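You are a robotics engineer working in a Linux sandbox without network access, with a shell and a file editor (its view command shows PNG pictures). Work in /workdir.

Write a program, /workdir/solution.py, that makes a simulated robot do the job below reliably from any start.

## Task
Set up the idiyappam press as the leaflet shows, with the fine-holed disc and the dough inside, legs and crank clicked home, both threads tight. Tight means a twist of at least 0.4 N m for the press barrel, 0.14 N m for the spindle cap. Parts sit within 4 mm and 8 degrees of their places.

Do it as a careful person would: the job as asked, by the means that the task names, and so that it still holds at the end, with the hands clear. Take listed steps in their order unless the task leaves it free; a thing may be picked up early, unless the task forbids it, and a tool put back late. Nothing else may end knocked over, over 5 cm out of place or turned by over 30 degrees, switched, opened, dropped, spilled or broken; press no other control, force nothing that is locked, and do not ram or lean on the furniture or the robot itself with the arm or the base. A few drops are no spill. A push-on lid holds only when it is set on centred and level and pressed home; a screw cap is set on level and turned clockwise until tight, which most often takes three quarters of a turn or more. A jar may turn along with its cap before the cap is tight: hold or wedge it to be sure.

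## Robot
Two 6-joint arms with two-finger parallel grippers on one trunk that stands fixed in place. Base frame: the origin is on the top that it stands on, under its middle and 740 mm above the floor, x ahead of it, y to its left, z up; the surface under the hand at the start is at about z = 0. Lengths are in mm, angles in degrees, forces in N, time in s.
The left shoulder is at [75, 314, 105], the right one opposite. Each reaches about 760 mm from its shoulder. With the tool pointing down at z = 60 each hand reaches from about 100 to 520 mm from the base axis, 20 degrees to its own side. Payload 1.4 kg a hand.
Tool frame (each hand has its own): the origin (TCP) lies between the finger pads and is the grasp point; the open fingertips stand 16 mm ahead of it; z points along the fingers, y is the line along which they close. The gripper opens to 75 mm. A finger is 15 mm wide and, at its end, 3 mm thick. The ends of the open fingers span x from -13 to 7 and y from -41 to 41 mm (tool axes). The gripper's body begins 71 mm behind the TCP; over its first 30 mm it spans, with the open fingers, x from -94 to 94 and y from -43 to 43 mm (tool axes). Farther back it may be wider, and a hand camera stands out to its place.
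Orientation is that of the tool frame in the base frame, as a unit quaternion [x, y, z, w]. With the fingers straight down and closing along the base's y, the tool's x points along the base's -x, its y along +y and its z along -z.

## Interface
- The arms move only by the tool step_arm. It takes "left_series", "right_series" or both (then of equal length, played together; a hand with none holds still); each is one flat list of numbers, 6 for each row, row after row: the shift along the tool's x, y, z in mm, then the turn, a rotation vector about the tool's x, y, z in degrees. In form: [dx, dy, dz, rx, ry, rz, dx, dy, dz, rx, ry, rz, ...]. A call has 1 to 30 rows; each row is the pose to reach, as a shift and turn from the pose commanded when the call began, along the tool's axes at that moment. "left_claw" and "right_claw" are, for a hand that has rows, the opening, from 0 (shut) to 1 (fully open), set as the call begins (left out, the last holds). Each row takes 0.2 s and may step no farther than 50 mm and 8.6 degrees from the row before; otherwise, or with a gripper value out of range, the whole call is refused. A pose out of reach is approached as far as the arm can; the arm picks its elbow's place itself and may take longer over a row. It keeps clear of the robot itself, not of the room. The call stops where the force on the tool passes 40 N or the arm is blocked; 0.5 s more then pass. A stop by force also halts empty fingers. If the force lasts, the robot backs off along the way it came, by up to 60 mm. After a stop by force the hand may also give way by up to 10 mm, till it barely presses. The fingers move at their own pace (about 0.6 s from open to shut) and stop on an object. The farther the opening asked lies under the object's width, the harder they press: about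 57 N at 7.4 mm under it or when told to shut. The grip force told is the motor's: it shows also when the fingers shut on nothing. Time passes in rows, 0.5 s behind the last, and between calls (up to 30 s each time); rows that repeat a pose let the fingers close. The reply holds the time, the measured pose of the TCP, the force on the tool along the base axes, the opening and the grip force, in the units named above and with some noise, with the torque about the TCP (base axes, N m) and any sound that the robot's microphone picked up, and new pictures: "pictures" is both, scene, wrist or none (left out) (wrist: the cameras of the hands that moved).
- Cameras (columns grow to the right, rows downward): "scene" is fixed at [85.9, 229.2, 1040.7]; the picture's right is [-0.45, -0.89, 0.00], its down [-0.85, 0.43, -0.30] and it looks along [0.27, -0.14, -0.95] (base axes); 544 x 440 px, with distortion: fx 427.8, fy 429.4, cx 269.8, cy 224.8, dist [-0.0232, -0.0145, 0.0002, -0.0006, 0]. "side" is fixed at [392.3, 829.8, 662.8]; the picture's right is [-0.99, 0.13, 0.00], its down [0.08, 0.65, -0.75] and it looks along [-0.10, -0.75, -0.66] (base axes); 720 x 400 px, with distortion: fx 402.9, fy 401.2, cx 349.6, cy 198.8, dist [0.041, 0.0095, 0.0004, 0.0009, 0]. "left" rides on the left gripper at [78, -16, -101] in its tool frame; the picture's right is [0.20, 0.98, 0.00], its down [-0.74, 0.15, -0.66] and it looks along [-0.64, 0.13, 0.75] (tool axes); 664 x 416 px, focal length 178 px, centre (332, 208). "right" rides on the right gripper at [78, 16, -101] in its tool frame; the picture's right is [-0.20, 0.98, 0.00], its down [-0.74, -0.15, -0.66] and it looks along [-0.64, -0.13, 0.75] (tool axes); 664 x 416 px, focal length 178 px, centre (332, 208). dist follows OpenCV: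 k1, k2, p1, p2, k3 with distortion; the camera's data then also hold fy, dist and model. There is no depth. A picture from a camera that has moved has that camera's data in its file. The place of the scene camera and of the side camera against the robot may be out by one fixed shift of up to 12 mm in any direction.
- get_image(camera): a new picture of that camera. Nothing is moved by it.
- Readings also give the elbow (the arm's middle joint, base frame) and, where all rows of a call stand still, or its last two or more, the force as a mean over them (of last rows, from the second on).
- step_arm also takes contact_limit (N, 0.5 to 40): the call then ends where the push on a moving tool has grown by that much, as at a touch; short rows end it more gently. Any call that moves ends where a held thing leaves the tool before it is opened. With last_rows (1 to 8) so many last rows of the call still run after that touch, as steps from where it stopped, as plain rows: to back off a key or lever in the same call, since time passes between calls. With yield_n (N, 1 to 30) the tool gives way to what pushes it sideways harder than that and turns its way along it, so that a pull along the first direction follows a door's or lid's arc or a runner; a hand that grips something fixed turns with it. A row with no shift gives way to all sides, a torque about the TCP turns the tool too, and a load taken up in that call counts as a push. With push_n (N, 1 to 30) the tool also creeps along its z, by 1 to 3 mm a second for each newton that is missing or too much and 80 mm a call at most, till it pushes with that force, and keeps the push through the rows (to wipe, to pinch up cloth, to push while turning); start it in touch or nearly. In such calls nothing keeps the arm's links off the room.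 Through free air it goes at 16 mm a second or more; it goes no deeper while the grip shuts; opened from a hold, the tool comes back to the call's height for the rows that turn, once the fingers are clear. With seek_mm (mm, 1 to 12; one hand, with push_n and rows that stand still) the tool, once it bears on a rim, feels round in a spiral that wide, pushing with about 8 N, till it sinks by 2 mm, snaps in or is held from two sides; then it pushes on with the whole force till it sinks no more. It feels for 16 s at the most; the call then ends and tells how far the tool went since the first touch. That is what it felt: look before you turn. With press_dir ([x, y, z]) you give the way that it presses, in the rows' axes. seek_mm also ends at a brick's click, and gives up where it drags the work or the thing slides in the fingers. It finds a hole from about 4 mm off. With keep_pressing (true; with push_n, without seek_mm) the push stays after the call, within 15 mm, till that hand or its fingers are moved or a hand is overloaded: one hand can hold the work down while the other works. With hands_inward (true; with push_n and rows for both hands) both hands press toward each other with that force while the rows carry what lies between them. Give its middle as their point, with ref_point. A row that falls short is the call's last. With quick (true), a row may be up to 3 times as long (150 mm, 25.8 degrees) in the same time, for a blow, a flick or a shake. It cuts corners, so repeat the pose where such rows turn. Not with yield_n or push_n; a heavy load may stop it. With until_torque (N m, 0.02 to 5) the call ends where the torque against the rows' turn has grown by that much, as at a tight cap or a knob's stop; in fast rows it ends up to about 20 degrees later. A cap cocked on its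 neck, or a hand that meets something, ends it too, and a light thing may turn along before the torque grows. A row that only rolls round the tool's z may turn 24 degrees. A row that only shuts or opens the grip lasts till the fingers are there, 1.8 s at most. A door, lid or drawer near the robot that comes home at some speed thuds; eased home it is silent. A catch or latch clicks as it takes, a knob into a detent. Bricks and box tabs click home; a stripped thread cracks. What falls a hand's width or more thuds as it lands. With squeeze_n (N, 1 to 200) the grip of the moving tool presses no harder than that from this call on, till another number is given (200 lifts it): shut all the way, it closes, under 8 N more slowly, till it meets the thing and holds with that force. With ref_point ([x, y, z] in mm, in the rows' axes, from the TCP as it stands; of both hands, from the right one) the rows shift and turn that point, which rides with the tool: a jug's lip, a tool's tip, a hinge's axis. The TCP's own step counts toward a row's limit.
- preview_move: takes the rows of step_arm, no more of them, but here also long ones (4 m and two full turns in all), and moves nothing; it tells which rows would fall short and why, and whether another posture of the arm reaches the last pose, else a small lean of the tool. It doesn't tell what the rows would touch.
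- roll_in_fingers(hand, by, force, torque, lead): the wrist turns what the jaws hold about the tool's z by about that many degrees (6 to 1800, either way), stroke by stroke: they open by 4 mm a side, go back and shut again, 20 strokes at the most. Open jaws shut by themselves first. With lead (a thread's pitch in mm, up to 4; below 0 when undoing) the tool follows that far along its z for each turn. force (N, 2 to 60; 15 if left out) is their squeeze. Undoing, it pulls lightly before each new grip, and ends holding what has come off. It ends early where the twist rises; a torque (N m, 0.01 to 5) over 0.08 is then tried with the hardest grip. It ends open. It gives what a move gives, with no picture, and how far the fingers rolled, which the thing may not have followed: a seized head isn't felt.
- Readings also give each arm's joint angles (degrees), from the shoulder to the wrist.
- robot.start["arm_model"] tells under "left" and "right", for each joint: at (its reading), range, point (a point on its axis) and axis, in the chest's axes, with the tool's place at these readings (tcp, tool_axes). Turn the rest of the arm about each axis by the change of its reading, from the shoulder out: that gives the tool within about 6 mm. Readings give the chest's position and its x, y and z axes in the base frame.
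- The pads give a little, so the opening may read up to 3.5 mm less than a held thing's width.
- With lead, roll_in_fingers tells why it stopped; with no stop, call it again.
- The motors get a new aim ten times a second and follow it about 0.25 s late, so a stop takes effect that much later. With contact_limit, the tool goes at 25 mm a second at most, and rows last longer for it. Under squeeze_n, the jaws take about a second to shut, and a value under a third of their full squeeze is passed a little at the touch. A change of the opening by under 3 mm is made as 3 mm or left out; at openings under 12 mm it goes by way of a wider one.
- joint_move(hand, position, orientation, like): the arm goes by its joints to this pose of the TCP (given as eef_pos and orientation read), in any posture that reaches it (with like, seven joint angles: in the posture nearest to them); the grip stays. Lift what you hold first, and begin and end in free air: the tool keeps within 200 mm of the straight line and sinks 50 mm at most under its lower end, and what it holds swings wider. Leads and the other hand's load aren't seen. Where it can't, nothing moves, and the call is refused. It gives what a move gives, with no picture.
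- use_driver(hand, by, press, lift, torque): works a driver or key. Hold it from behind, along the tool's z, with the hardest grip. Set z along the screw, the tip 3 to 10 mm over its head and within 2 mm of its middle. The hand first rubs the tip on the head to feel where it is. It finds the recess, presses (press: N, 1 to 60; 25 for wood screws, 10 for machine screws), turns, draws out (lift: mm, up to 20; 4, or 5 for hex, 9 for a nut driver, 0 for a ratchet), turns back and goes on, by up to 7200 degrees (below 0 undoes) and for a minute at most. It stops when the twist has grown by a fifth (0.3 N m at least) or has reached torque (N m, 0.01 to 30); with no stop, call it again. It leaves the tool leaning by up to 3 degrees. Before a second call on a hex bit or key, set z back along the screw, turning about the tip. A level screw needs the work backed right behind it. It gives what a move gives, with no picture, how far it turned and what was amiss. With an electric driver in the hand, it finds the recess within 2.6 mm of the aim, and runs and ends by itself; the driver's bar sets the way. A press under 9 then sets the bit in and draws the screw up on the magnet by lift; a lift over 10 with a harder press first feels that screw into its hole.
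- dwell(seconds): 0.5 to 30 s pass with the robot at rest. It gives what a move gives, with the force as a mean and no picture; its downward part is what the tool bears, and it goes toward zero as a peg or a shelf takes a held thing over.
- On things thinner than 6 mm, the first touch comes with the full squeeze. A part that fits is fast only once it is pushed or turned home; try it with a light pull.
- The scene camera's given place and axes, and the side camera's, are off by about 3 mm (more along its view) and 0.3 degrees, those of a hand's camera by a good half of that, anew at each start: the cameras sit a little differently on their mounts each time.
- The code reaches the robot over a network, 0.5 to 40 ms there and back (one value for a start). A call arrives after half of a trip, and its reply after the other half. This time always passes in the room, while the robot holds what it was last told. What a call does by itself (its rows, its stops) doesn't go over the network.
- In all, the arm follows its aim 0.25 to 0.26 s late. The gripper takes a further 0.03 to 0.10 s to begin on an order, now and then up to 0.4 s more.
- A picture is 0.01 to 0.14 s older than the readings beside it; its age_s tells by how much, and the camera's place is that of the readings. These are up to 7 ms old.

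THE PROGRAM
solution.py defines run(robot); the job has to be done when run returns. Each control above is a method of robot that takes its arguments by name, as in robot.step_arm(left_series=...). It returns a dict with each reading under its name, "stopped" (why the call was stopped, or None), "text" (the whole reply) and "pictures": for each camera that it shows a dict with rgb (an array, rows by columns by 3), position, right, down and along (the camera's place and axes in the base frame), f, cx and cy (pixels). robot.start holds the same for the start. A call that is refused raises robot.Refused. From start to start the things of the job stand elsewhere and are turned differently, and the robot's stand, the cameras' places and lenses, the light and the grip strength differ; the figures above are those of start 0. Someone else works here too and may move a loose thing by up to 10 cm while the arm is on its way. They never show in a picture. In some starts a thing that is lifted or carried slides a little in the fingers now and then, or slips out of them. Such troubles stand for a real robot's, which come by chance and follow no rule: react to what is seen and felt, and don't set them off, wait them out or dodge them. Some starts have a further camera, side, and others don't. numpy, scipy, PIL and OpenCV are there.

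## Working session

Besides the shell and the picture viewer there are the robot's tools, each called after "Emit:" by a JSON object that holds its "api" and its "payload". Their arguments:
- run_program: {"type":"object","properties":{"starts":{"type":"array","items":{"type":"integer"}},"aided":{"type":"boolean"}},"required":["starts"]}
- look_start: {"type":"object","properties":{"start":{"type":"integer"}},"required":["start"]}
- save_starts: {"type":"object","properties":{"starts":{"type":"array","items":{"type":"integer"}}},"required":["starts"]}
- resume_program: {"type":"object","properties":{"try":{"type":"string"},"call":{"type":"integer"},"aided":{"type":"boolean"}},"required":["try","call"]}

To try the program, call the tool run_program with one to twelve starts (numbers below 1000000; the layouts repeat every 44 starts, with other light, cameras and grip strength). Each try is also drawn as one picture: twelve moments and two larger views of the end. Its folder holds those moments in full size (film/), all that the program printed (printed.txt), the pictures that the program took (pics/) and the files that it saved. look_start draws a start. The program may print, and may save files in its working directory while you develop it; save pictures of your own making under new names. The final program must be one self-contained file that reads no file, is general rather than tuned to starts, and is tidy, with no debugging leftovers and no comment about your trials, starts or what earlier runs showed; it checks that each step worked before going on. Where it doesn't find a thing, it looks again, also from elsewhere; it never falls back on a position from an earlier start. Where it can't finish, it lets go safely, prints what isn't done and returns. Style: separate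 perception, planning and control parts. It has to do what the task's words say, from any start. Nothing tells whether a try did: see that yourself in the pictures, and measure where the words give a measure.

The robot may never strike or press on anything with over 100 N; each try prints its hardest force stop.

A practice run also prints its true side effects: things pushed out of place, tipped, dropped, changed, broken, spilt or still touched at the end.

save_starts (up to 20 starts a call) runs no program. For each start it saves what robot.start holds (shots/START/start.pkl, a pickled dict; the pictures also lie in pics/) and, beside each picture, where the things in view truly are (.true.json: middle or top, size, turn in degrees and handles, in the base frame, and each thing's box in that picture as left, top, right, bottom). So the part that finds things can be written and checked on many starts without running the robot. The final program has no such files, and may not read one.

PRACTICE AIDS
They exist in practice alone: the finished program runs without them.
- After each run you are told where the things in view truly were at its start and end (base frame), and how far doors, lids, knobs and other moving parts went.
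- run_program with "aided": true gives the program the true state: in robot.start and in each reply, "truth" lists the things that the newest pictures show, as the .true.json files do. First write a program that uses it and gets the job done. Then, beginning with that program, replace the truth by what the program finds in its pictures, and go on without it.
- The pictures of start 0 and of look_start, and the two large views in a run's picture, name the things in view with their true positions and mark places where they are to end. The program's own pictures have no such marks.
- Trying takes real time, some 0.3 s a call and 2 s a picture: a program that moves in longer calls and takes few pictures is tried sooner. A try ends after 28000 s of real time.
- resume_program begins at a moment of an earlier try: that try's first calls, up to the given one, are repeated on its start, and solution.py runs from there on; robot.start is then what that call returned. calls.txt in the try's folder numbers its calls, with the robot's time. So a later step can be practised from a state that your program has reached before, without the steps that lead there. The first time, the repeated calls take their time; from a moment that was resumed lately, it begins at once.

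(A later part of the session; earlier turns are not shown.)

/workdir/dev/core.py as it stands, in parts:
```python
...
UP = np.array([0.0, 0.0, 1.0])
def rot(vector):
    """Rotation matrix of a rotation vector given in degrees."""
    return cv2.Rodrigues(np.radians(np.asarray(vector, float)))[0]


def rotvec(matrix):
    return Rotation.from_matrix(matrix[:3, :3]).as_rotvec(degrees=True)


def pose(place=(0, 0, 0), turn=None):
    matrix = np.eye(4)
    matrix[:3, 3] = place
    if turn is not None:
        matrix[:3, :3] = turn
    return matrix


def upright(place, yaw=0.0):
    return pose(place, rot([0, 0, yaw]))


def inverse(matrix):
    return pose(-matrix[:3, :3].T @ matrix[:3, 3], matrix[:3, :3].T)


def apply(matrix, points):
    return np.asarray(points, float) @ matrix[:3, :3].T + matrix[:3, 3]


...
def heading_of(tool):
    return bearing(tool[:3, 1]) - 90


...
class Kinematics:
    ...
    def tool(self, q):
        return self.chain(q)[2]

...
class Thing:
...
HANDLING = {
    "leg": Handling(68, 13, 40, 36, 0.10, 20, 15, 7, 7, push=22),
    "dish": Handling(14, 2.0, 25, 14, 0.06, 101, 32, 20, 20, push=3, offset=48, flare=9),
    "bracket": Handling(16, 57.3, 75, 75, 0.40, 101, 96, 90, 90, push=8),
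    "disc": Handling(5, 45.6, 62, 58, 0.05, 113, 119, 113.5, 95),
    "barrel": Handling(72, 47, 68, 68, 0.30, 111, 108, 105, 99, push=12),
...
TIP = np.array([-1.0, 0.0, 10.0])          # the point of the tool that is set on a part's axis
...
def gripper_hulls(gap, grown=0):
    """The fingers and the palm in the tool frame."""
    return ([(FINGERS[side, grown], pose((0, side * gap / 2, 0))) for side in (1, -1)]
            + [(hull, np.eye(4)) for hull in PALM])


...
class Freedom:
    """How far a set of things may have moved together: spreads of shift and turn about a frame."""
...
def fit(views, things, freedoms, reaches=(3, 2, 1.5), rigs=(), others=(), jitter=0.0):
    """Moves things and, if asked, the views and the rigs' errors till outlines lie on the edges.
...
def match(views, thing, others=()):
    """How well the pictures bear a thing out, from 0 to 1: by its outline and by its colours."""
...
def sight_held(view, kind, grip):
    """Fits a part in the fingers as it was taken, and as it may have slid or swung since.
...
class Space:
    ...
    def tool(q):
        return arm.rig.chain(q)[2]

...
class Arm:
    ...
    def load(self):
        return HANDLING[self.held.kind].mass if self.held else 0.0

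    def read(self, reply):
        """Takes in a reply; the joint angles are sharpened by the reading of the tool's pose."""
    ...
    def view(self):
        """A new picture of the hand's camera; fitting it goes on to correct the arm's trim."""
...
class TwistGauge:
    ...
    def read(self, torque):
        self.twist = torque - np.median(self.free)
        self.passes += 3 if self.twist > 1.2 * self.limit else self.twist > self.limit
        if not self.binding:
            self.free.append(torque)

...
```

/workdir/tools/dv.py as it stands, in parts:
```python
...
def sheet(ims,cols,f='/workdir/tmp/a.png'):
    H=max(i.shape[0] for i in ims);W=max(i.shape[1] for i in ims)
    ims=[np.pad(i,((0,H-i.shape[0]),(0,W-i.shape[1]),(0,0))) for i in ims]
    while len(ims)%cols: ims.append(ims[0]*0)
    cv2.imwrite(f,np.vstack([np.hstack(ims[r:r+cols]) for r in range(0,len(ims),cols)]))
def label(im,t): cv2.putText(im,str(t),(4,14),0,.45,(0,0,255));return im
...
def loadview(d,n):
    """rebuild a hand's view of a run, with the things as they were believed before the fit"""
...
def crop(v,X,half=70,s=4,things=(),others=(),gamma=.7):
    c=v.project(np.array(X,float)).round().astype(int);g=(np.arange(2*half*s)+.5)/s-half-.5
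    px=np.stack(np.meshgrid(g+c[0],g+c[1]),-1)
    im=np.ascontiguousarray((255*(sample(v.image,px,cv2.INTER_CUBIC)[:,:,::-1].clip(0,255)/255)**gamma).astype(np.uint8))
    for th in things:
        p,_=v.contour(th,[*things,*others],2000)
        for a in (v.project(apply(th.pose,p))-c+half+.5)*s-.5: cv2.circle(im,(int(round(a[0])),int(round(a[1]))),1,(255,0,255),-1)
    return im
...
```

```bash
cd /workdir; cat src/s30_vision.py
```

```text
# ======================================================================================
# Perception: pictures, and the fitting of the models' outlines to them
# ======================================================================================

def camera_pose(picture):
    axes = np.array([picture["right"], picture["down"], picture["along"]], float).T
    return pose(picture["position"], Rotation.from_matrix(axes).as_matrix())


def sample(image, pixels, mode=cv2.INTER_LINEAR):
    """Image values at an array of pixel positions, zero outside the image."""
    flat = pixels.reshape(-1, 2).astype(np.float32)
    padded = np.zeros(((len(flat) // 1024 + 1) * 1024, 2), np.float32)
    padded[:len(flat)] = flat
    values = cv2.remap(image, padded.reshape(-1, 1024, 2), None, mode)
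    return values.reshape(len(padded), *image.shape[2:])[:len(flat)].reshape(
        pixels.shape[:-1] + image.shape[2:])


def tints(rgb):
    """Brightness, yellowness and redness, as logarithms."""
    red, green, blue = np.moveaxis(np.log(rgb + 4), -1, 0)
    return np.stack([(red + green) / 2, (red + green) / 2 - blue, red - green], -1)


def thinned(source, count):
    """A mask that keeps no more than so many evenly spread points of each feature."""
    sizes = np.unique(source, return_counts=True)[1]
    return np.concatenate([(np.arange(n) + 0.5) % (n / min(n, count)) < 1 for n in sizes] + [[]]) > 0


class Rig:
    """What is learnt about one camera and, for a hand's camera, about the arm that bears it."""

    SAG = np.array([0.0, 0.05, 0.02, 0.35, 0.3, 0.0])          # degrees for each N m
    PLAY = np.array([0.14, 0.03, 0.01, 0.02, 0.08, 0.06])      # degrees that a link trails its motor
    ARM_SPREAD = (1, 1, 1, 3, 2.5, 2.5, 2, 2, 3, 0.2, 0.2, 0.2, 15, 8, 4, 0.6, 1.2, 0.01)
    FIXED_SPREAD = (1e-3,) * 6 + (8, 8, 8, 0.4, 0.4, 0.4) + (1e-3,) * 6

    def __init__(self, mount, kinematics=None):
        self.mount, self.kinematics = mount, kinematics
        self.errors = np.zeros(18)     # joint zeros; shift and turn of the camera; of the arm's foot
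        self.spread = np.array(self.ARM_SPREAD if kinematics else self.FIXED_SPREAD, float)
        self.table_tints = None

    def bend(self, q, drag=0.0, load=0.0):
        """How far the links lie from their motors, by weight and by play in the gears."""
        return self.SAG * self.kinematics.gravity(q, load) - self.PLAY * drag

    def foot(self):
        return shifted(turn_about(self.kinematics.base, self.errors[15:]), self.errors[12:15])

    def camera(self):
        return self.mount @ pose(self.errors[6:9], rot(self.errors[9:12]))

    def chain(self, q):
        """As the kinematics' chain, with the errors taken in."""
        points, axes, tool = self.kinematics.chain(q + self.errors[:6])
        foot = self.foot()
        return apply(foot, points), axes @ foot[:3, :3].T, foot @ tool

    def learn_table(self, views, points):
        """Takes the brighter half of what shows at these points as the table's colour."""
        found = np.vstack([tints(sample(view.image, view.project(points))[view.visible(points)])
                           for view in views])
        self.table_tints = np.median(found[found[:, 0] >= np.median(found[:, 0])], axis=0)


def twists_about(pivot, axes):
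    """Twists (columns) of a mm along each axis, then of a degree about each axis."""
    return np.c_[np.r_[axes.T, np.zeros((3, 3))], np.radians(np.c_[np.cross(pivot, axes), axes].T)]


class View:
    """One picture with the pose of its camera and the parts of the hand that stood in its way."""

    DIRECTIONS = 8

    def __init__(self, picture, rig, joints=None, own_hulls=()):
        self.rig, self.joints, self.own_hulls = rig, joints, list(own_hulls)
        self.jitter = np.zeros(6)
        self.image = cv2.GaussianBlur(picture["rgb"].astype(np.float32), (0, 0), 0.6)
        self.size = np.array(self.image.shape[1::-1])
        self.focal = np.array([picture["f"], picture.get("fy", picture["f"])])
        self.centre = np.array([picture["cx"], picture["cy"]]) - 0.5
        self.dist = picture.get("dist")
        self.maps = {}
        self.update()

    def update(self):
        """Works out the camera's pose, and how it moves with each unknown of the rig."""
        self.twists = np.zeros((6, 18))
        self.tool = np.eye(4)
        if self.joints is not None:
            points, axes, self.tool = self.rig.chain(self.joints + self.jitter)
            self.twists[:, :6] = np.radians(np.c_[np.cross(points, axes), axes].T)
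            self.twists[:, 12:] = twists_about(points[0], np.eye(3))
        self.pose = self.tool @ self.rig.camera()
        self.eye = self.pose[:3, 3]
        self.twists[:, 6:12] = twists_about(self.eye, self.pose[:3, :3].T)

    def project(self, points):
        local = (points - self.eye) @ self.pose[:3, :3]
        flat = local[..., :2] / np.maximum(local[..., 2:], 1e-3)
        if self.dist is not None:
            k1, k2, p1, p2, k3 = self.dist
            x, y = np.moveaxis(flat.clip(-1.2, 1.2), -1, 0)
            r2 = x * x + y * y
            gain = 1 + r2 * (k1 + r2 * (k2 + r2 * k3))
            flat = np.stack([x * gain + 2 * p1 * x * y + p2 * (r2 + 2 * x * x),
                             y * gain + 2 * p2 * x * y + p1 * (r2 + 2 * y * y)], -1)
        return flat.clip(-50, 50) * self.focal + self.centre

    def inside(self, pixels, border=4):
        return ((pixels > border) & (pixels < self.size - 1 - border)).all(-1)

    def visible(self, points, things=()):
        """Which points lie in the picture and are hidden by neither the hand nor the things."""
        seen = self.inside(self.project(points))
        hulls = [(hull, self.tool @ frame) for hull, frame in self.own_hulls]
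        for hull, frame in hulls + [item for thing in things for item in thing.hulls()]:
            if seen.any():
                back = inverse(frame)
                seen[seen] = ~hull.hides(apply(back, self.eye), apply(back, points[seen]))
        return seen

    def outline(self, shape, frame):
        """The outline of a shape at a pose as this camera would see it, in the shape's frame."""
        eye = apply(inverse(frame), self.eye)
        return shape.contour(eye, max(2.0 * norm(eye) / self.focal[0], 1.2))

    def contour(self, thing, things, count=70):
        """Points and tangents of the outline of a thing that nothing hides, in its own frame."""
        points, tangents, source = self.outline(thing.shape, thing.pose)
        keep = np.flatnonzero(self.visible(apply(thing.pose, points), set(things) - {thing}))
        keep = keep[thinned(source[keep], count)]
        return points[keep], tangents[keep]

    def normals(self, points, tangents):
        pixels = self.project(points)
        along = self.project(points + 0.5 * tangents) - pixels
        along /= np.maximum(norm(along), 1e-9)[..., None]
        return pixels, along[..., ::-1] * (1, -1)

    def nearest_edges(self, pixels, normals, reach):
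        """Offset of the likeliest edge from each outline point, and how distinct it is."""
        steps = np.arange(-2 * np.ceil(reach) - 2, 2 * np.ceil(reach) + 3) / 2
        line = pixels[:, None] + steps[:, None] * normals[:, None]
        side = 0.8 * normals[:, None, ::-1] * (1, -1)
        colours = sum(sample(self.image, line + k * side, cv2.INTER_CUBIC) for k in (-1, 0, 1)) / 3
        slope = norm(colours[:, 2:] - colours[:, :-2])
        slope[~(self.inside(line[:, 2:], 1) & self.inside(line[:, :-2], 1))] = 0
        left, mid, right = slope[:, :-2], slope[:, 1:-1], slope[:, 2:]
        clear = self.distinctness(mid, colours[:, 2:-2])
        merit = (((mid > left) & (mid >= right)) * clear * np.sqrt(mid)
                 * np.exp(-2 * (steps[2:-2] / reach) ** 2))
        best = np.arange(len(pixels)), merit.argmax(1)
        bend = np.minimum(left[best] - 2 * mid[best] + right[best], -1e-6)
        offset = steps[2:-2][best[1]] + (0.25 * (left[best] - right[best]) / bend).clip(-0.5, 0.5)
        return offset, np.where(merit[best] > 0, clear[best], 0.0)

    @staticmethod
    def distinctness(slope, colours):
        return slope ** 2 / (slope ** 2 + (0.035 * norm(colours) + 3.0) ** 2)

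    def leverage(self, points, normals):
        """Pixels that each point moves along its normal for a twist of space (mm, radians)."""
        local = (points - self.eye) @ self.pose[:3, :3]
        scaled = normals * self.focal / local[:, 2:]
        pull = np.c_[scaled, -(scaled * local[:, :2]).sum(1) / local[:, 2]] @ self.pose[:3, :3].T
        return np.c_[pull, np.cross(points, pull)]

    def map(self, name):
        """A picture of bytes: the evidence of a colour, or where the hand leaves the sight open."""
        if name not in self.maps:
            values = self.open_sight() if name == "open" else self.evidence(name)
            self.maps[name] = (255 * values).astype(np.uint8)
        return self.maps[name]

    def open_sight(self):
        grid = np.mgrid[4:self.size[1]:8, 4:self.size[0]:8][::-1].reshape(2, -1).T
        rays = np.c_[(grid - self.centre) / self.focal, np.ones(len(grid))]
        points = apply(self.pose, 400 * rays)
        seen = self.visible(points) | ~self.inside(self.project(points))
        seen = seen.reshape(len(range(4, self.size[1], 8)), -1).astype(np.uint8)
        return cv2.resize(seen, tuple(self.size), interpolation=cv2.INTER_NEAREST)

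    def evidence(self, colour):
        bright, yellow, red = np.moveaxis(tints(self.image) - self.rig.table_tints, -1, 0)
        brass = (yellow + 0.4 * np.minimum(bright, 0) - 0.18) / 0.08
        margin = {"yellow": np.minimum(brass, (0.65 - red) / 0.1),
                  "pale": np.minimum((0.2 - yellow) / 0.06, (bright + 0.85) / 0.15),
                  "dark": np.minimum((-0.6 - bright) / 0.15, -brass),
                  "black": (-1.25 - bright) / 0.2, "red": (red - 0.6) / 0.1}[colour]
        return 0.5 + 0.5 * np.tanh(margin / 2)

    def edge_maps(self, slack):
        """For each direction, how distinct an edge lies within slack pixels."""
        if slack not in self.maps:
            across, down = (cv2.Sobel(self.image, -1, *order, scale=0.125) for order in ((1, 0), (0, 1)))
            xx, yy, xy = (across ** 2).sum(-1), (down ** 2).sum(-1), (across * down).sum(-1)
            slope, twice = np.sqrt(xx + yy), np.arctan2(2 * xy, xx - yy)
            ridge = slope >= 0.8 * cv2.dilate(slope, np.ones((3, 3)))
            clear = 255 * self.distinctness(slope, self.image) * ridge
            disc = cv2.getStructuringElement(cv2.MORPH_ELLIPSE, (2 * slack + 1,) * 2)
            self.maps[slack] = np.array([
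                cv2.dilate((clear * np.cos(twice - angle).clip(0) ** 2).astype(np.uint8), disc)
                for angle in np.arange(self.DIRECTIONS, dtype=np.float32) * 2 * np.pi / self.DIRECTIONS])
        return self.maps[slack]

    def look_up(self, maps, channels, points):
        """Values (0 to 1) of a stack of maps where points show, and whether they do."""
        pixels = self.project(points)
        u, v = np.moveaxis(pixels.round().astype(int).clip(0, self.size - 1), -1, 0)
        seen = self.inside(pixels) & (self.map("open")[v, u] > 0)
        return maps[channels, v, u] * seen / 255, seen


class Freedom:
    """How far a set of things may have moved together: spreads of shift and turn about a frame."""

    def __init__(self, things, spread, frame=None):
        self.things, self.spread = list(things), np.maximum(np.array(spread, float), 1e-3)
        self.frame = pose(self.things[0].place) if frame is None else frame
        self.value = np.zeros(6)

    def twists(self):
        return twists_about(self.frame[:3, 3], self.frame[:3, :3].T)

    def move(self, step):
        motion = self.frame @ pose(step[:3], rot(step[3:])) @ inverse(self.frame)
        for thing in self.things:
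            thing.pose = motion @ thing.pose
        self.frame = shifted(self.frame, self.frame[:3, :3] @ step[:3])
        self.value += step


def on_table(thing, shift, yaw):
    return Freedom([thing], (shift, shift, 0, 0, 0, yaw if thing.fallen or thing.shape.period else 0))


JITTER = np.array([0.10, 0.06, 0.06, 0.10, 0.10, 0.10])        # joint errors that no model explains


def fit(views, things, freedoms, reaches=(3, 2, 1.5), rigs=(), others=(), jitter=0.0):
    """Moves things and, if asked, the views and the rigs' errors till outlines lie on the edges.

    Reaches are the search ranges in pixels of the successive rounds; others only hide things.
    """
    loose = views if jitter else []
    spreads = ([free.spread for free in freedoms] + [JITTER * jitter] * len(loose)
               + [rig.spread for rig in rigs])
    bounds = np.cumsum([0] + [len(spread) for spread in spreads])
    slot = {owner: np.arange(bounds[i], bounds[i + 1])
            for i, owner in enumerate([*freedoms, *loose, *rigs])}
    prior = np.concatenate(spreads) ** -2.0
    for reach in reaches:
        pairs = [(view, thing, *view.contour(thing, [*things, *others]))
                 for view in views for thing in things]
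        for _ in range(3):
            value = np.concatenate([free.value for free in freedoms] + [view.jitter for view in loose]
                                   + [rig.errors for rig in rigs])
            matrix, gradient = np.diag(prior), -prior * value
            for view, thing, points, tangents in pairs:
                blocks = [(free, free.twists()) for free in freedoms if thing in free.things]
                blocks += [(view, -view.twists[:, :6])] * (view in loose)
                blocks += [(view.rig, -view.twists)] * (view.rig in rigs)
                if len(points) < 6 or not blocks:
                    continue
                points = apply(thing.pose, points)
                pixels, normals = view.normals(points, tangents @ thing.pose[:3, :3].T)
                offset, clear = view.nearest_edges(pixels, normals, reach)
                weight = clear / (1 + (offset / (0.35 * reach)) ** 2)
                weight *= min(1.0, 40 / len(points)) / (0.3 * reach) ** 2
                rows = view.leverage(points, normals) @ np.hstack([twists for _, twists in blocks])
                index = np.concatenate([slot[owner] for owner, _ in blocks])
                matrix[np.ix_(index, index)] += rows.T @ (rows * weight[:, None])
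                gradient[index] += rows.T @ (weight * offset)
            step = np.linalg.solve(matrix, gradient)
            for free in freedoms:
                free.move(step[slot[free]])
            for rig in rigs:
                rig.errors += step[slot[rig]]
            for view in loose:
                view.jitter += step[slot[view]]
            for view in views:
                view.update()


def best_fit(views, things, trial, options, enough=np.inf):
    """Runs a trial fit for each option, all from the same state; keeps the best, and gives its match."""
    def state():
        return [thing.pose for thing in things], [view.jitter.copy() for view in views]

    def restore(poses, jitters):
        for thing, old in zip(things, poses):
            thing.pose = old
        for view, jitter in zip(views, jitters):
            view.jitter[:] = jitter
            view.update()

    start = state()
    best = -1.0, start
    for option in options:
        restore(*start)
        best = max(best, (trial(option), state()), key=lambda entry: entry[0])
        if best[0] > enough:
            break
    restore(*best[1])
    return best[0]


def match(views, thing, others=()):
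    """How well the pictures bear a thing out, from 0 to 1: by its outline and by its colours."""
    edges, colours = [np.zeros(6)], []
    for view in views:
        points, tangents = view.contour(thing, others)
        if len(points) >= 8:
            pixels, normals = view.normals(apply(thing.pose, points), tangents @ thing.pose[:3, :3].T)
            offset, clear = view.nearest_edges(pixels, normals, 1.5)
            edges.append(clear * np.exp(-0.5 * (offset / 0.7) ** 2))
        for solid in thing.shape.solids:
            if solid.colour:
                points = apply(thing.pose, solid.surface(16))
                seen = view.visible(points, set(others) - {thing})
                colours.append(sample(view.map(solid.colour), view.project(points))[seen] / 255)
    colours = np.concatenate(colours)
    return float(np.concatenate(edges).mean() * (0.3 + 0.7 * (colours.sum() + 1) / (len(colours) + 2)))
```

```bash
cd /workdir; cat tools/dv.py; cat tmp/r5.py; ls tmp | head -80
```

```text
"""dev helpers on top of core"""
import sys,pickle,json,glob,time
sys.path.insert(0,'/workdir/dev');sys.path.insert(0,'/workdir/tools')
from core import *
np.set_printoptions(precision=2,suppress=True,linewidth=200)
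NAMES={'round press board':'board','noodle dish':'dish','three-cornered bracket':'bracket','rice dough roll':'dough','brass piston':'piston','press leg':'leg','press barrel':'barrel','spindle cap':'cap','press crank':'crank','dark tray':'tray','fine-holed disc':'disc','slotted disc':'disc','star-holed disc':'disc'}
def from_truth(T):
    out=[]
    for t in T:
        if t['name'] not in NAMES: continue
        k=NAMES[t['name']];P=upright([*t['centre'][:2],t['foot_top_z'][0]],t['yaw'])
        P=P@pose([{'barrel':-21.5,'crank':-27}.get(k,0),-15.5*(k=='bracket'),0])
        th=Thing(k,P);th.name=t['name'];out.append(th)
    return out
def virtual(view,X,half=60,s=6,things=(),others=(),gamma=.7,up=UP):
    c=view.eye;X=np.array(X,float);z=X-c;D=norm(z);z=z/D
    x=np.cross(z,up);x/=norm(x);y=np.cross(z,x)
    n=int(half*s);g=(np.arange(2*n)-n)/s;u,v=np.meshgrid(g,g)
    im=sample(view.image,view.project(X+u[...,None]*x+v[...,None]*y),cv2.INTER_CUBIC)[:,:,::-1]
    im=np.ascontiguousarray((255*(im.clip(0,255)/255)**gamma).astype(np.uint8))
    for th in things:
        p,_=view.contour(th,[*things,*others],2000);w=apply(th.pose,p)-c
        for a in np.c_[w@x,w@y]/(w@z)[:,None]*D*s+n: cv2.circle(im,(int(round(a[0])),int(round(a[1]))),1 if s>3 else 0,(255,0,255),-1)
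    return im
def overlay(view,things,s=1):
    im=cv2.resize(np.ascontiguousarray((255*(view.image[:,:,::-1].clip(0,255)/255)**.7).astype(np.uint8)),None,fx=s,fy=s)
    for th in things:
        p,_=view.contour(th,things,2000)
        for a in (view.project(apply(th.pose,p))+.5)*s-.5: cv2.circle(im,(int(round(a[0])),int(round(a[1]))),0,(255,0,255),-1)
    return im
def sheet(ims,cols,f='/workdir/tmp/a.png'):
    H=max(i.shape[0] for i in ims);W=max(i.shape[1] for i in ims)
    ims=[np.pad(i,((0,H-i.shape[0]),(0,W-i.shape[1]),(0,0))) for i in ims]
    while len(ims)%cols: ims.append(ims[0]*0)
    cv2.imwrite(f,np.vstack([np.hstack(ims[r:r+cols]) for r in range(0,len(ims),cols)]))
def label(im,t): cv2.putText(im,str(t),(4,14),0,.45,(0,0,255));return im
KIN={'left':Kinematics([60,300,105]),'right':Kinematics([60,-300,105])}
def oldviews(run,lenses,tags=None):
    import kin
    log,pics=pickle.load(open(run+'/log.pkl','rb'));V=[]
    for p in pics:
        h=p['cam']
        if h not in KIN or (tags and p['tag'] not in tags): continue
        st=p['state'];K=KIN[h];T=pose(st[h+'_eef_pos'],Rotation.from_quat(st[h+'_orientation']).as_matrix())
        if h not in lenses: lenses[h]=Rig(inverse(T)@camera_pose(p),K)
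        L=lenses[h];q=(K.joints(T)+kin.canon(h,st[h+'_joint angles']))/2
        drag=np.tanh((kin.ik(h,*p['cmd'][h])-q)/.15)
        v=View(p,L,q+L.bend(q,drag));v.own_hulls=gripper_hulls(np.eye(4),st[h+'_finger_gap']);v.h=h;v.tag=p['tag'];V.append(v)
    return V
def survey(s,run='020'):
    D=pickle.load(open(f'/workdir/runs/{run}_start{s}/survey.pkl','rb'));V=[];T=[];rigs={}
    for d in D:
        if d['h']=='scene': v=View(d['pic'],Rig(camera_pose(d['pic'])))
        else:
            if d['h'] not in rigs: rigs[d['h']]=Rig(d['rig'].mount,KIN[d['h']])
            v=View(d['pic'],rigs[d['h']],d['links'],gripper_hulls(d['gap'],2))
        v.h=d['h'];v.gap=d.get('gap');V.append(v)
        for t in d['truth']:
            if not any(o['name']==t['name'] and o['centre']==t['centre'] for o in T): T.append(t)
    return V,rigs,from_truth(T)
def loadview(d,n):
    """rebuild a hand's view of a run, with the things as they were believed before the fit"""
    s=pickle.load(open(f'/workdir/runs/{d}/views/{n}.pkl','rb'))
    num=lambda x:int(x.split('/')[-1].split('_')[0].split('.')[0])
    P=sorted([x for h in('left','right') for x in glob.glob(f"/workdir/runs/{d}/pics/*_{h}.png")],key=num);N=sorted(map(num,glob.glob(f'/workdir/runs/{d}/views/*')))
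    f=P[N.index(n)-len(N)]
    pic=dict(rgb=cv2.imread(f)[:,:,::-1],f=s['f'][0],fy=s['f'][1],cx=s['c'][0]+.5,cy=s['c'][1]+.5,dist=s['dist'])
    rig=Rig(s['mount'],KIN[s['arm']]);rig.errors[:]=s['errors'];rig.table_tints=s['tints']
    v=View(pic,rig,s['links'],gripper_hulls(s['gap'],2));v.jitter=s['trim'].copy();v.update()
    T=[Thing(k,p.copy()) for k,p in s['things']];B=Bench.__new__(Bench)
    B.trays=[t for t in T if t.kind=='tray'];B.press=[t for t,p in zip(T,s['press']) if p];B.loose=[t for t in T if t not in B.trays+B.press];B.spares=[]
    v.bench=B;v.held=None;v.truth=s['truth'];v.gap=s['gap'];v.n=n
    if s['held']: v.held=T[s['held'][0]];v.grip=s['held'][1].copy();v.held.pose=v.tool@v.grip
    return v
def crop(v,X,half=70,s=4,things=(),others=(),gamma=.7):
    c=v.project(np.array(X,float)).round().astype(int);g=(np.arange(2*half*s)+.5)/s-half-.5
    px=np.stack(np.meshgrid(g+c[0],g+c[1]),-1)
    im=np.ascontiguousarray((255*(sample(v.image,px,cv2.INTER_CUBIC)[:,:,::-1].clip(0,255)/255)**gamma).astype(np.uint8))
    for th in things:
        p,_=v.contour(th,[*things,*others],2000)
        for a in (v.project(apply(th.pose,p))-c+half+.5)*s-.5: cv2.circle(im,(int(round(a[0])),int(round(a[1]))),1,(255,0,255),-1)
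    return im
def true_place(t):
    k=NAMES[t['name']];P=upright([*t['centre'][:2],t['foot_top_z'][0]],t['yaw'])
    return (P@pose([{'barrel':-21.5,'crank':-27}.get(k,0),-15.5*(k=='bracket'),0]))[:3,3]
def true_of(v,th):
    c=[t for t in v.truth if NAMES.get(t['name'])==th.kind]
    return min(c,key=lambda t:norm(true_place(t)-th.place)) if c else None
def numbers(d): return sorted(int(x.split('/')[-1][:-4]) for x in glob.glob(f'/workdir/runs/{d}/views/*'))
import sys;sys.path.insert(0,'tools')
from dv import *
ims=[]
for a in sys.argv[1:]:
    d,n=a.split(':');n=int(n)
    v=loadview(d,n);B=v.bench
    print(a,'links',v.joints)
    ims.append(label(overlay(v,B.things),a))
sheet(ims,2)
a.png
a13.png
a3.png
b.png
b1.py
c.py
c1.py
c2.py
c3.py
c4.py
c5.py
c6.py
c7.py
d2.py
d3.py
d4.py
dish.py
dishv.pkl
e1.py
e2.py
e3.py
e31.py
e32.py
e4.py
e5.py
e6.py
e7.py
e8.py
f0.pkl
f1.pkl
f13.pkl
f2.pkl
f3.pkl
f5.pkl
f8.pkl
f9.pkl
fing.py
fr.pkl
fr.py
fr2.py
fr3.py
fr4.py
fr5.py
fr6.py
fr7.py
held.py
held2.py
held3.py
held_023_start0.pkl
held_023_start6.pkl
jb.py
k.py
k2.py
k3.py
kit.py
kit2.py
l.py
l1.py
l2.py
l3.py
l4.py
leaf.py
leg.py
moved.py
n1.py
o1
o2
p1.py
p2.py
p3.py
p4.py
pl.py
r1.py
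r10.py
r11.py
r12.py
r13.py
r14.py
r15.py
r16.py
```

```bash
cd /workdir; cat > tmp/h1.py <<'E'
import sys;sys.path.insert(0,'tools')
from dv import *
ims=[]
for a in sys.argv[1:]:
    d,n=a.split(':');n=int(n)
    v=loadview(d,n);v.own_hulls=gripper_hulls(v.gap+2)
    st,sl=sight_held(v,v.held.kind,v.grip)
    X=apply(v.tool@v.grip,(0,0,45))
    ims.append(label(crop(v,X,60,4),a))
    for q,g in (st,sl):
        ims.append(label(crop(v,X,60,4,[Thing(v.held.kind,v.tool@g)]),f'{q:.2f} {(v.tool@g-v.tool@v.grip)[:3,3]}'))
sheet(ims,3)
E
export OMP_NUM_THREADS=1; python tmp/h1.py 036_start323:60 036_start323:63
```

```text
(no output)
```

View /workdir/tmp/a.png

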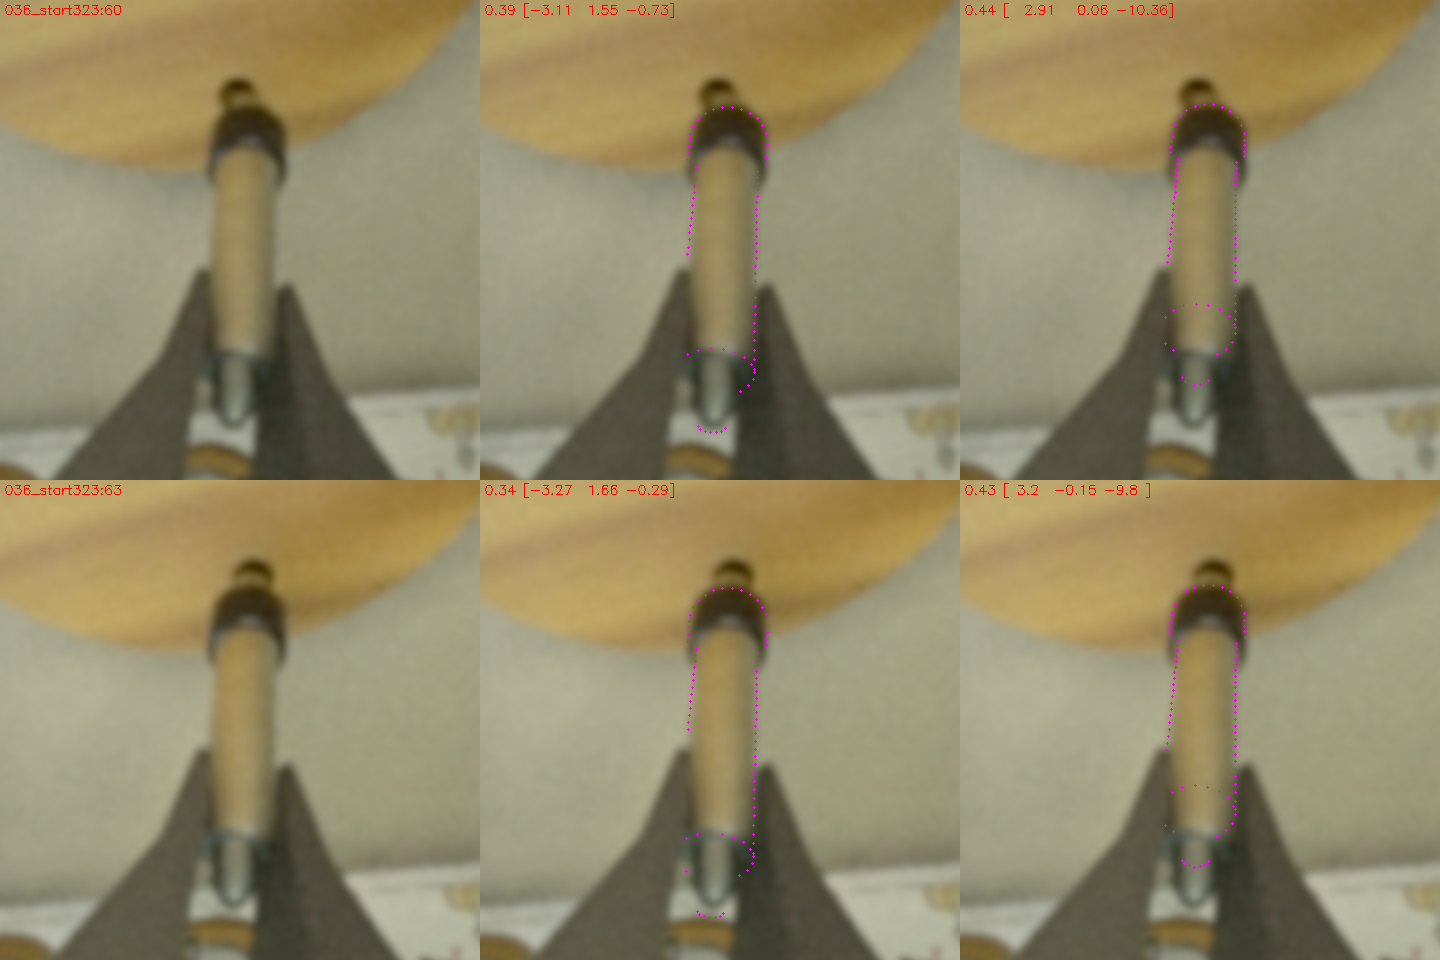

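```bash
cd /workdir; cat > tmp/h2.py <<'E'
import re,glob,sys,pickle,numpy as np
np.set_printoptions(precision=1,suppress=True,linewidth=200)
rows=[]
for f in sorted(glob.glob('runs/0[23]*/out.txt')):
    kind=None;last=None
    for l in open(f):
        w=l.split()
        if len(w)<2: continue
        if w[1]=='===': kind=w[4]
        nums=lambda s:[float(x) for x in re.findall(r'-?\d+\.?\d*',s)]
        if w[1]=='sight_held':
            v=nums(l.split('sight_held')[1]); last=v if len(v)==14 else None
        if w[1]=='TRUE-taken' and last:
            t=nums(l.split('TRUE-taken')[1].replace('TRUE-grip',''))
            if len(t)>=9: rows.append((f.split('/')[1],int(w[0]),kind,last,t))
            last=None
pickle.dump(rows,open('tmp/held_rows.pkl','wb'))
import collections
print(collections.Counter(r[2] for r in rows),len({r[0] for r in rows}))
for d,n,k,v,t in rows:
    if k=='leg' and (v[7]>v[0]+.07 or abs(t[2])>2.5 or np.hypot(t[5],t[6])>2):
        print(d,n,'q %.2f %.2f'%(v[0],v[7]),'slid dz %.1f'%v[10],'true',np.array(t[:3]),'tilt',t[3],'resid',np.array(t[5:8]))
E
python tmp/h2.py | cut -c1-150
```

```text
Counter({'leg': 424, 'set': 176, 'barrel': 140, 'bracket': 134, 'dish': 122, 'disc': 90, 'dough': 84, 'piston': 78, 'crank': 76, 'cap': 74}) 72
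026_start53 98 q 0.43 0.51 slid dz -2.8 true [ 0.2 -0.9 -2.8] tilt 1.0 resid [-0.1 -0.5  0. ]
026_start53 101 q 0.43 0.52 slid dz -2.9 true [ 0.8 -0.6 -3. ] tilt 1.0 resid [ 0.3 -0.2 -0.1]
026_start53 157 q 0.43 0.50 slid dz -4.0 true [ 0.3 -0.5 -4.3] tilt 1.0 resid [ 0.6 -0.2 -4.2]
030_start103 86 q 0.46 0.51 slid dz -3.3 true [-1.4  0.5 -2.8] tilt 3.0 resid [ 0.3  0.5 -2.3]
030_start103 99 q 0.47 0.51 slid dz -3.1 true [-1.   0.3 -2.8] tilt 0.0 resid [-0.6  0.   0.3]
030_start144 332 q 0.22 0.44 slid dz 0.4 true [0.2 0.6 1.5] tilt 4.0 resid [2.3 0.5 1.4]
030_start144 335 q 0.17 0.41 slid dz -1.7 true [-3.8  0.7  0.4] tilt 6.0 resid [-0.4  0.6  0.3]
030_start97 82 q 0.30 0.54 slid dz -2.9 true [-2.3  0.9 -3.3] tilt 4.0 resid [-0.2  0.6 -0.3]
030_start97 85 q 0.27 0.54 slid dz -3.4 true [-1.7  0.2 -3.7] tilt 1.0 resid [ 0.1 -0.1 -0.5]
032_start181 130 q 0.41 0.45 slid dz -3.1 true [ 1.6 -0.3 -3.6] tilt 1.0 resid [ 2.2 -0.3 -2.8]
032_start181 134 q 0.43 0.45 slid dz -3.2 true [ 1.  -0.4 -3. ] tilt 0.0 resid [ 1.5 -0.3 -2.5]
032_start181 142 q 0.42 0.46 slid dz -2.7 true [ 1.  -0.9 -2.8] tilt 0.0 resid [ 0.5 -1.  -0. ]
032_start181 146 q 0.43 0.45 slid dz -3.1 true [ 0.7 -0.4 -2.8] tilt 1.0 resid [ 1.1 -0.4 -2.4]
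032_start187 121 q 0.45 0.51 slid dz -3.5 true [-0.7 -1.1 -3.3] tilt 2.0 resid [ 0.1 -0.5 -3.1]
032_start187 128 q 0.46 0.49 slid dz -3.3 true [-0.9 -1.3 -3. ] tilt 2.0 resid [-1.5 -1.   0.3]
032_start187 131 q 0.46 0.52 slid dz -3.3 true [-1.2 -1.5 -3.1] tilt 0.0 resid [-1.8 -1.2  0.2]
034_start273 103 q 0.54 0.54 slid dz -0.2 true [ 1.9  0.9 -0.4] tilt 1.0 resid [ 1.9  0.7 -0.5]
035_start265 86 q 0.30 0.39 slid dz -3.8 true [-0.  -0.4 -2. ] tilt 1.0 resid [-1.1 -0.5  1.8]
035_start265 89 q 0.29 0.37 slid dz -3.8 true [ 0.2  0.2 -2.9] tilt 1.0 resid [-1.   0.1  0.9]
035_start272 115 q 0.29 0.32 slid dz -9.9 true [-0.7 -0.9 -2.9] tilt 1.0 resid [ 0.  -0.5 -2.3]
035_start272 118 q 0.26 0.29 slid dz -8.9 true [-0.5 -0.7 -3. ] tilt 0.0 resid [ 0.3 -0.3 -2.3]
036_start323 60 q 0.39 0.44 slid dz -10.4 true [-1.7  0.2 -2.7] tilt 3.0 resid [ 0.   0.2 -1.9]
036_start323 63 q 0.34 0.43 slid dz -9.8 true [-1.4 -0.3 -2.4] tilt 1.0 resid [-2.4 -0.8  7.6]
036_start323 182 q 0.31 0.35 slid dz -5.3 true [-0.4  0.8 -1. ] tilt 1.0 resid [-2.2  0.5  4.3]
```

```bash
cd /workdir; cat > tmp/h3.py <<'E'
import sys;sys.path.insert(0,'tools')
from dv import *
def hyps(view,kind,grip,spread):
    part = Thing(kind, grip)
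    frame = upright(apply(view.tool, TIP), heading_of(view.tool))
    def refit(sink, swing, spread, reach):
        part.pose = frame @ pose(-sink * UP, rot([0, swing, 0])) @ inverse(frame) @ view.tool @ grip
        fit([view], [part], [Freedom([part], spread, frame)], (reach, 2, 1.5))
        D=inverse(frame)@part.pose@inverse(view.tool@grip)@frame
        return match([view], part), D[:3,3],rotvec(D),part.pose
    return [refit(sink, swing, spread, 4) for sink in (1, 4, 7, 11) for swing in (0, -5, 5, -11, 11)]
ims=[]
for a in sys.argv[1:]:
    d,n=a.split(':');n=int(n)
    v=loadview(d,n);v.own_hulls=gripper_hulls(v.gap+2)
    print(a,v.rig.errors[6:12])
    for sp in ((1.2, 0.3, 1.5, 0.4, 2, 2.5),(1.2, 1, 1.5, 1, 2, 2.5)):
        H=sorted(hyps(v,'leg',v.grip,sp),key=lambda h:-h[0])
        near=[h for h in H if h[1][2]>-6][0];far=[h for h in H if h[1][2]<=-6][0]
        print('   ',*['%.2f %s %s'%h[:3] for h in (near,far)])
        ims.append(label(crop(v,apply(v.tool@v.grip,(0,0,45)),60,3,[Thing('leg',near[3])]),a))
sheet(ims,4)
E
export OMP_NUM_THREADS=1; python tmp/h3.py 036_start323:60 036_start323:63 036_start323:182 035_start272:115 035_start272:118 035_start265:86
```

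```text
036_start323:60 [-1.62 -1.64  1.61 -0.07  0.04  0.1 ]
    0.44 [ 1.15  0.34 -3.34] [0.06 3.48 0.09] 0.44 [ -0.41   0.32 -10.41] [ 0.74 -2.59  0.74]
    0.44 [ 1.5   0.47 -3.69] [-0.07  3.71  0.06] 0.45 [ -0.55   0.25 -10.55] [ 0.97 -2.86  0.24]
036_start323:63 [-1.62 -1.64  1.61 -0.07  0.04  0.1 ]
    0.41 [ 1.32  0.29 -3.57] [0.15 3.29 0.04] 0.43 [ 0.09  0.25 -9.99] [ 0.67 -2.46  1.73]
    0.41 [ 0.57  0.21 -3.11] [0.2  2.62 0.  ] 0.44 [  1.01   0.39 -10.45] [ 0.74 -1.44  0.21]
036_start323:182 [-1.62 -1.64  1.61 -0.07  0.04  0.1 ]
    0.35 [ 1.69  0.25 -5.31] [ 0.41 -0.41  0.02] 0.33 [ 0.65  0.15 -9.73] [ 0.81 -3.93  1.8 ]
    0.35 [ 1.76  0.26 -5.41] [ 0.47 -0.39 -0.  ] 0.35 [ 0.51 -0.02 -9.91] [ 1.22 -4.25  0.5 ]
035_start272:115 [ 0.97 -2.88 -4.   -0.21  0.23  0.17]
    0.31 [ 0.33 -0.35 -2.13] [ 0.05  0.73 -0.61] 0.32 [  0.32  -0.01 -10.07] [ 0.2  -3.49  0.29]
    0.33 [ 0.32 -0.79 -5.07] [ 0.87 -0.83 -0.17] 0.33 [  0.24  -0.07 -10.06] [ 0.33 -3.57  0.08]
035_start272:118 [ 0.97 -2.88 -4.   -0.21  0.23  0.17]
    0.29 [ 0.64 -0.44 -3.22] [ 0.03  3.09 -0.73] 0.29 [ 0.4   0.02 -9.14] [ 0.12 -3.11  0.26]
    0.30 [ 0.4  -0.88 -4.78] [ 0.97 -0.7  -0.03] 0.30 [ 1.24 -0.58 -6.13] [ 0.7  -0.5  -0.04]
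035_start265:86 [ 1.31 -1.63  2.06 -0.11 -0.   -0.04]
    0.39 [ 0.8   0.06 -3.74] [-0.02 -0.81 -0.03] 0.37 [ -0.93  -0.07 -11.36] [ 0.51 -6.97  1.89]
    0.39 [ 0.88  0.09 -3.82] [-0.05 -0.78  0.  ] 0.40 [ -1.26  -0.39 -10.97] [ 1.01 -7.09  0.78]
```

View /workdir/tmp/a.png

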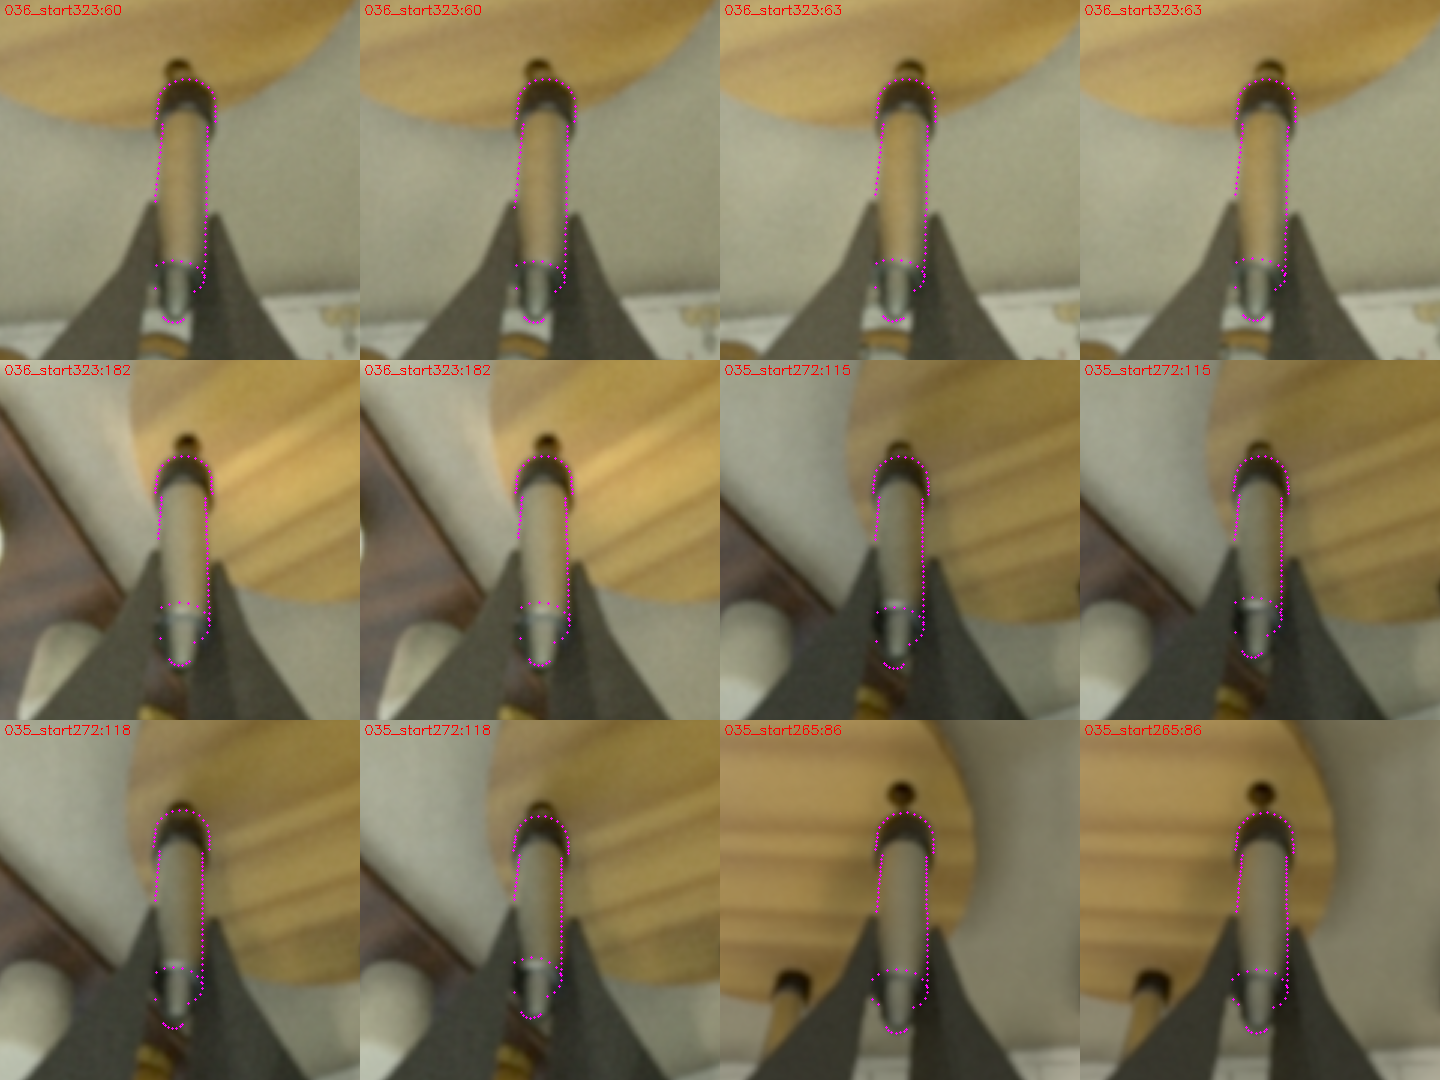

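```bash
cd /workdir; cat > tmp/h4.py <<'E'
import sys;sys.path.insert(0,'tools')
from dv import *
import os
rows=pickle.load(open('tmp/held_rows.pkl','rb'));out=[]
for d,n,k,v0,t in rows:
    if d<'028' or not os.path.exists(f'runs/{d}/views/{n}.pkl'): continue
    try: view=loadview(d,n)
    except Exception as e: continue
    if view.held is None: continue
    kind=view.held.kind;grip=view.grip;view.own_hulls=gripper_hulls(view.gap+2)
    part = Thing("squeezed dough" if kind == "dough" else kind, grip)
    frame = upright(apply(view.tool, TIP), heading_of(view.tool))
    by_wall = np.array([0.8, 0.4, 0.5, 2.6, 1.5, 1.0]) * bool(HANDLING[kind].offset)
    mid=np.array((0,0,47*(kind=='leg')))
    def refit(sink, swing, spread, reach):
        part.pose = frame @ pose(-sink * UP, rot([0, swing, 0])) @ inverse(frame) @ view.tool @ grip
        fit([view], [part], [Freedom([part], spread + by_wall, frame)], (reach, 2, 1.5))
        D=inverse(frame)@part.pose@inverse(view.tool@grip)@frame
        return np.r_[match([view], part), D[:3,3],rotvec(D),frame[:3,:3].T@(apply(part.pose,mid)-apply(view.tool@grip,mid))]
    H=[refit(0, 0, (0.6, 0.3, 0.5, 0.4, 1, 0.5), 2.5)]+[refit(sink, swing, (1.2, 0.3, 1.5, 0.4, 2, 2.5), 4) for sink in (1, 4, 7, 11) for swing in (0, -5, 5, -11, 11)]
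    out.append((d,n,kind,np.array(H),np.array(t)))
pickle.dump(out,open('tmp/held_hyp.pkl','wb'));print(len(out))
E
export OMP_NUM_THREADS=1; timeout 570 python tmp/h4.py
```

```text
958
```

```bash
cd /workdir; cat > tmp/h5.py <<'E'
import re,glob,numpy as np,collections
R=collections.defaultdict(list)
for f in sorted(glob.glob('runs/03*/out.txt')):
    kind=None;L=open(f).read().split('\n')
    for i,l in enumerate(L):
        w=l.split()
        if len(w)<3: continue
        if w[1]=='===': kind=w[4]
        if 'snap' in l and kind in('leg','crank'):
            nxt=L[i+1].split();prv=L[i-1].split()
            if nxt[1]=='press' and 'z' in prv:
                z0=float(prv[prv.index('z')+1]);z1=float(nxt[nxt.index('z')+1])
                F=[float(x) for x in re.findall(r'-?\d+\.?\d*',L[i-1].split('F')[1])][2]
                R[kind].append((float(nxt[2]),z0,z1,F))
for k,v in R.items():
    v=np.array(v);print(k,len(v),sorted(collections.Counter(v[:,0]).items()))
    for c in (1,2,3): print('  ',np.percentile(v[:,c],[0,2,10,50,90,98,100]).round(1))
E
python tmp/h5.py
```

```text
leg 139 [(np.float64(14.0), 1), (np.float64(17.0), 80), (np.float64(20.0), 58)]
   [2.6 2.9 3.9 5.9 7.2 8.  9. ]
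   [0.3 0.9 2.1 4.6 6.  6.8 8.1]
   [ 9.3  9.7 10.9 13.5 15.2 15.9 16.3]
crank 30 [(np.float64(22.0), 2), (np.float64(25.0), 8), (np.float64(28.0), 20)]
   [217.8 218.3 219.6 220.4 221.8 223.8 224.1]
   [216.4 216.9 218.3 219.2 220.4 221.  221.1]
   [13.5 15.6 18.3 19.8 21.1 22.  22.6]
```

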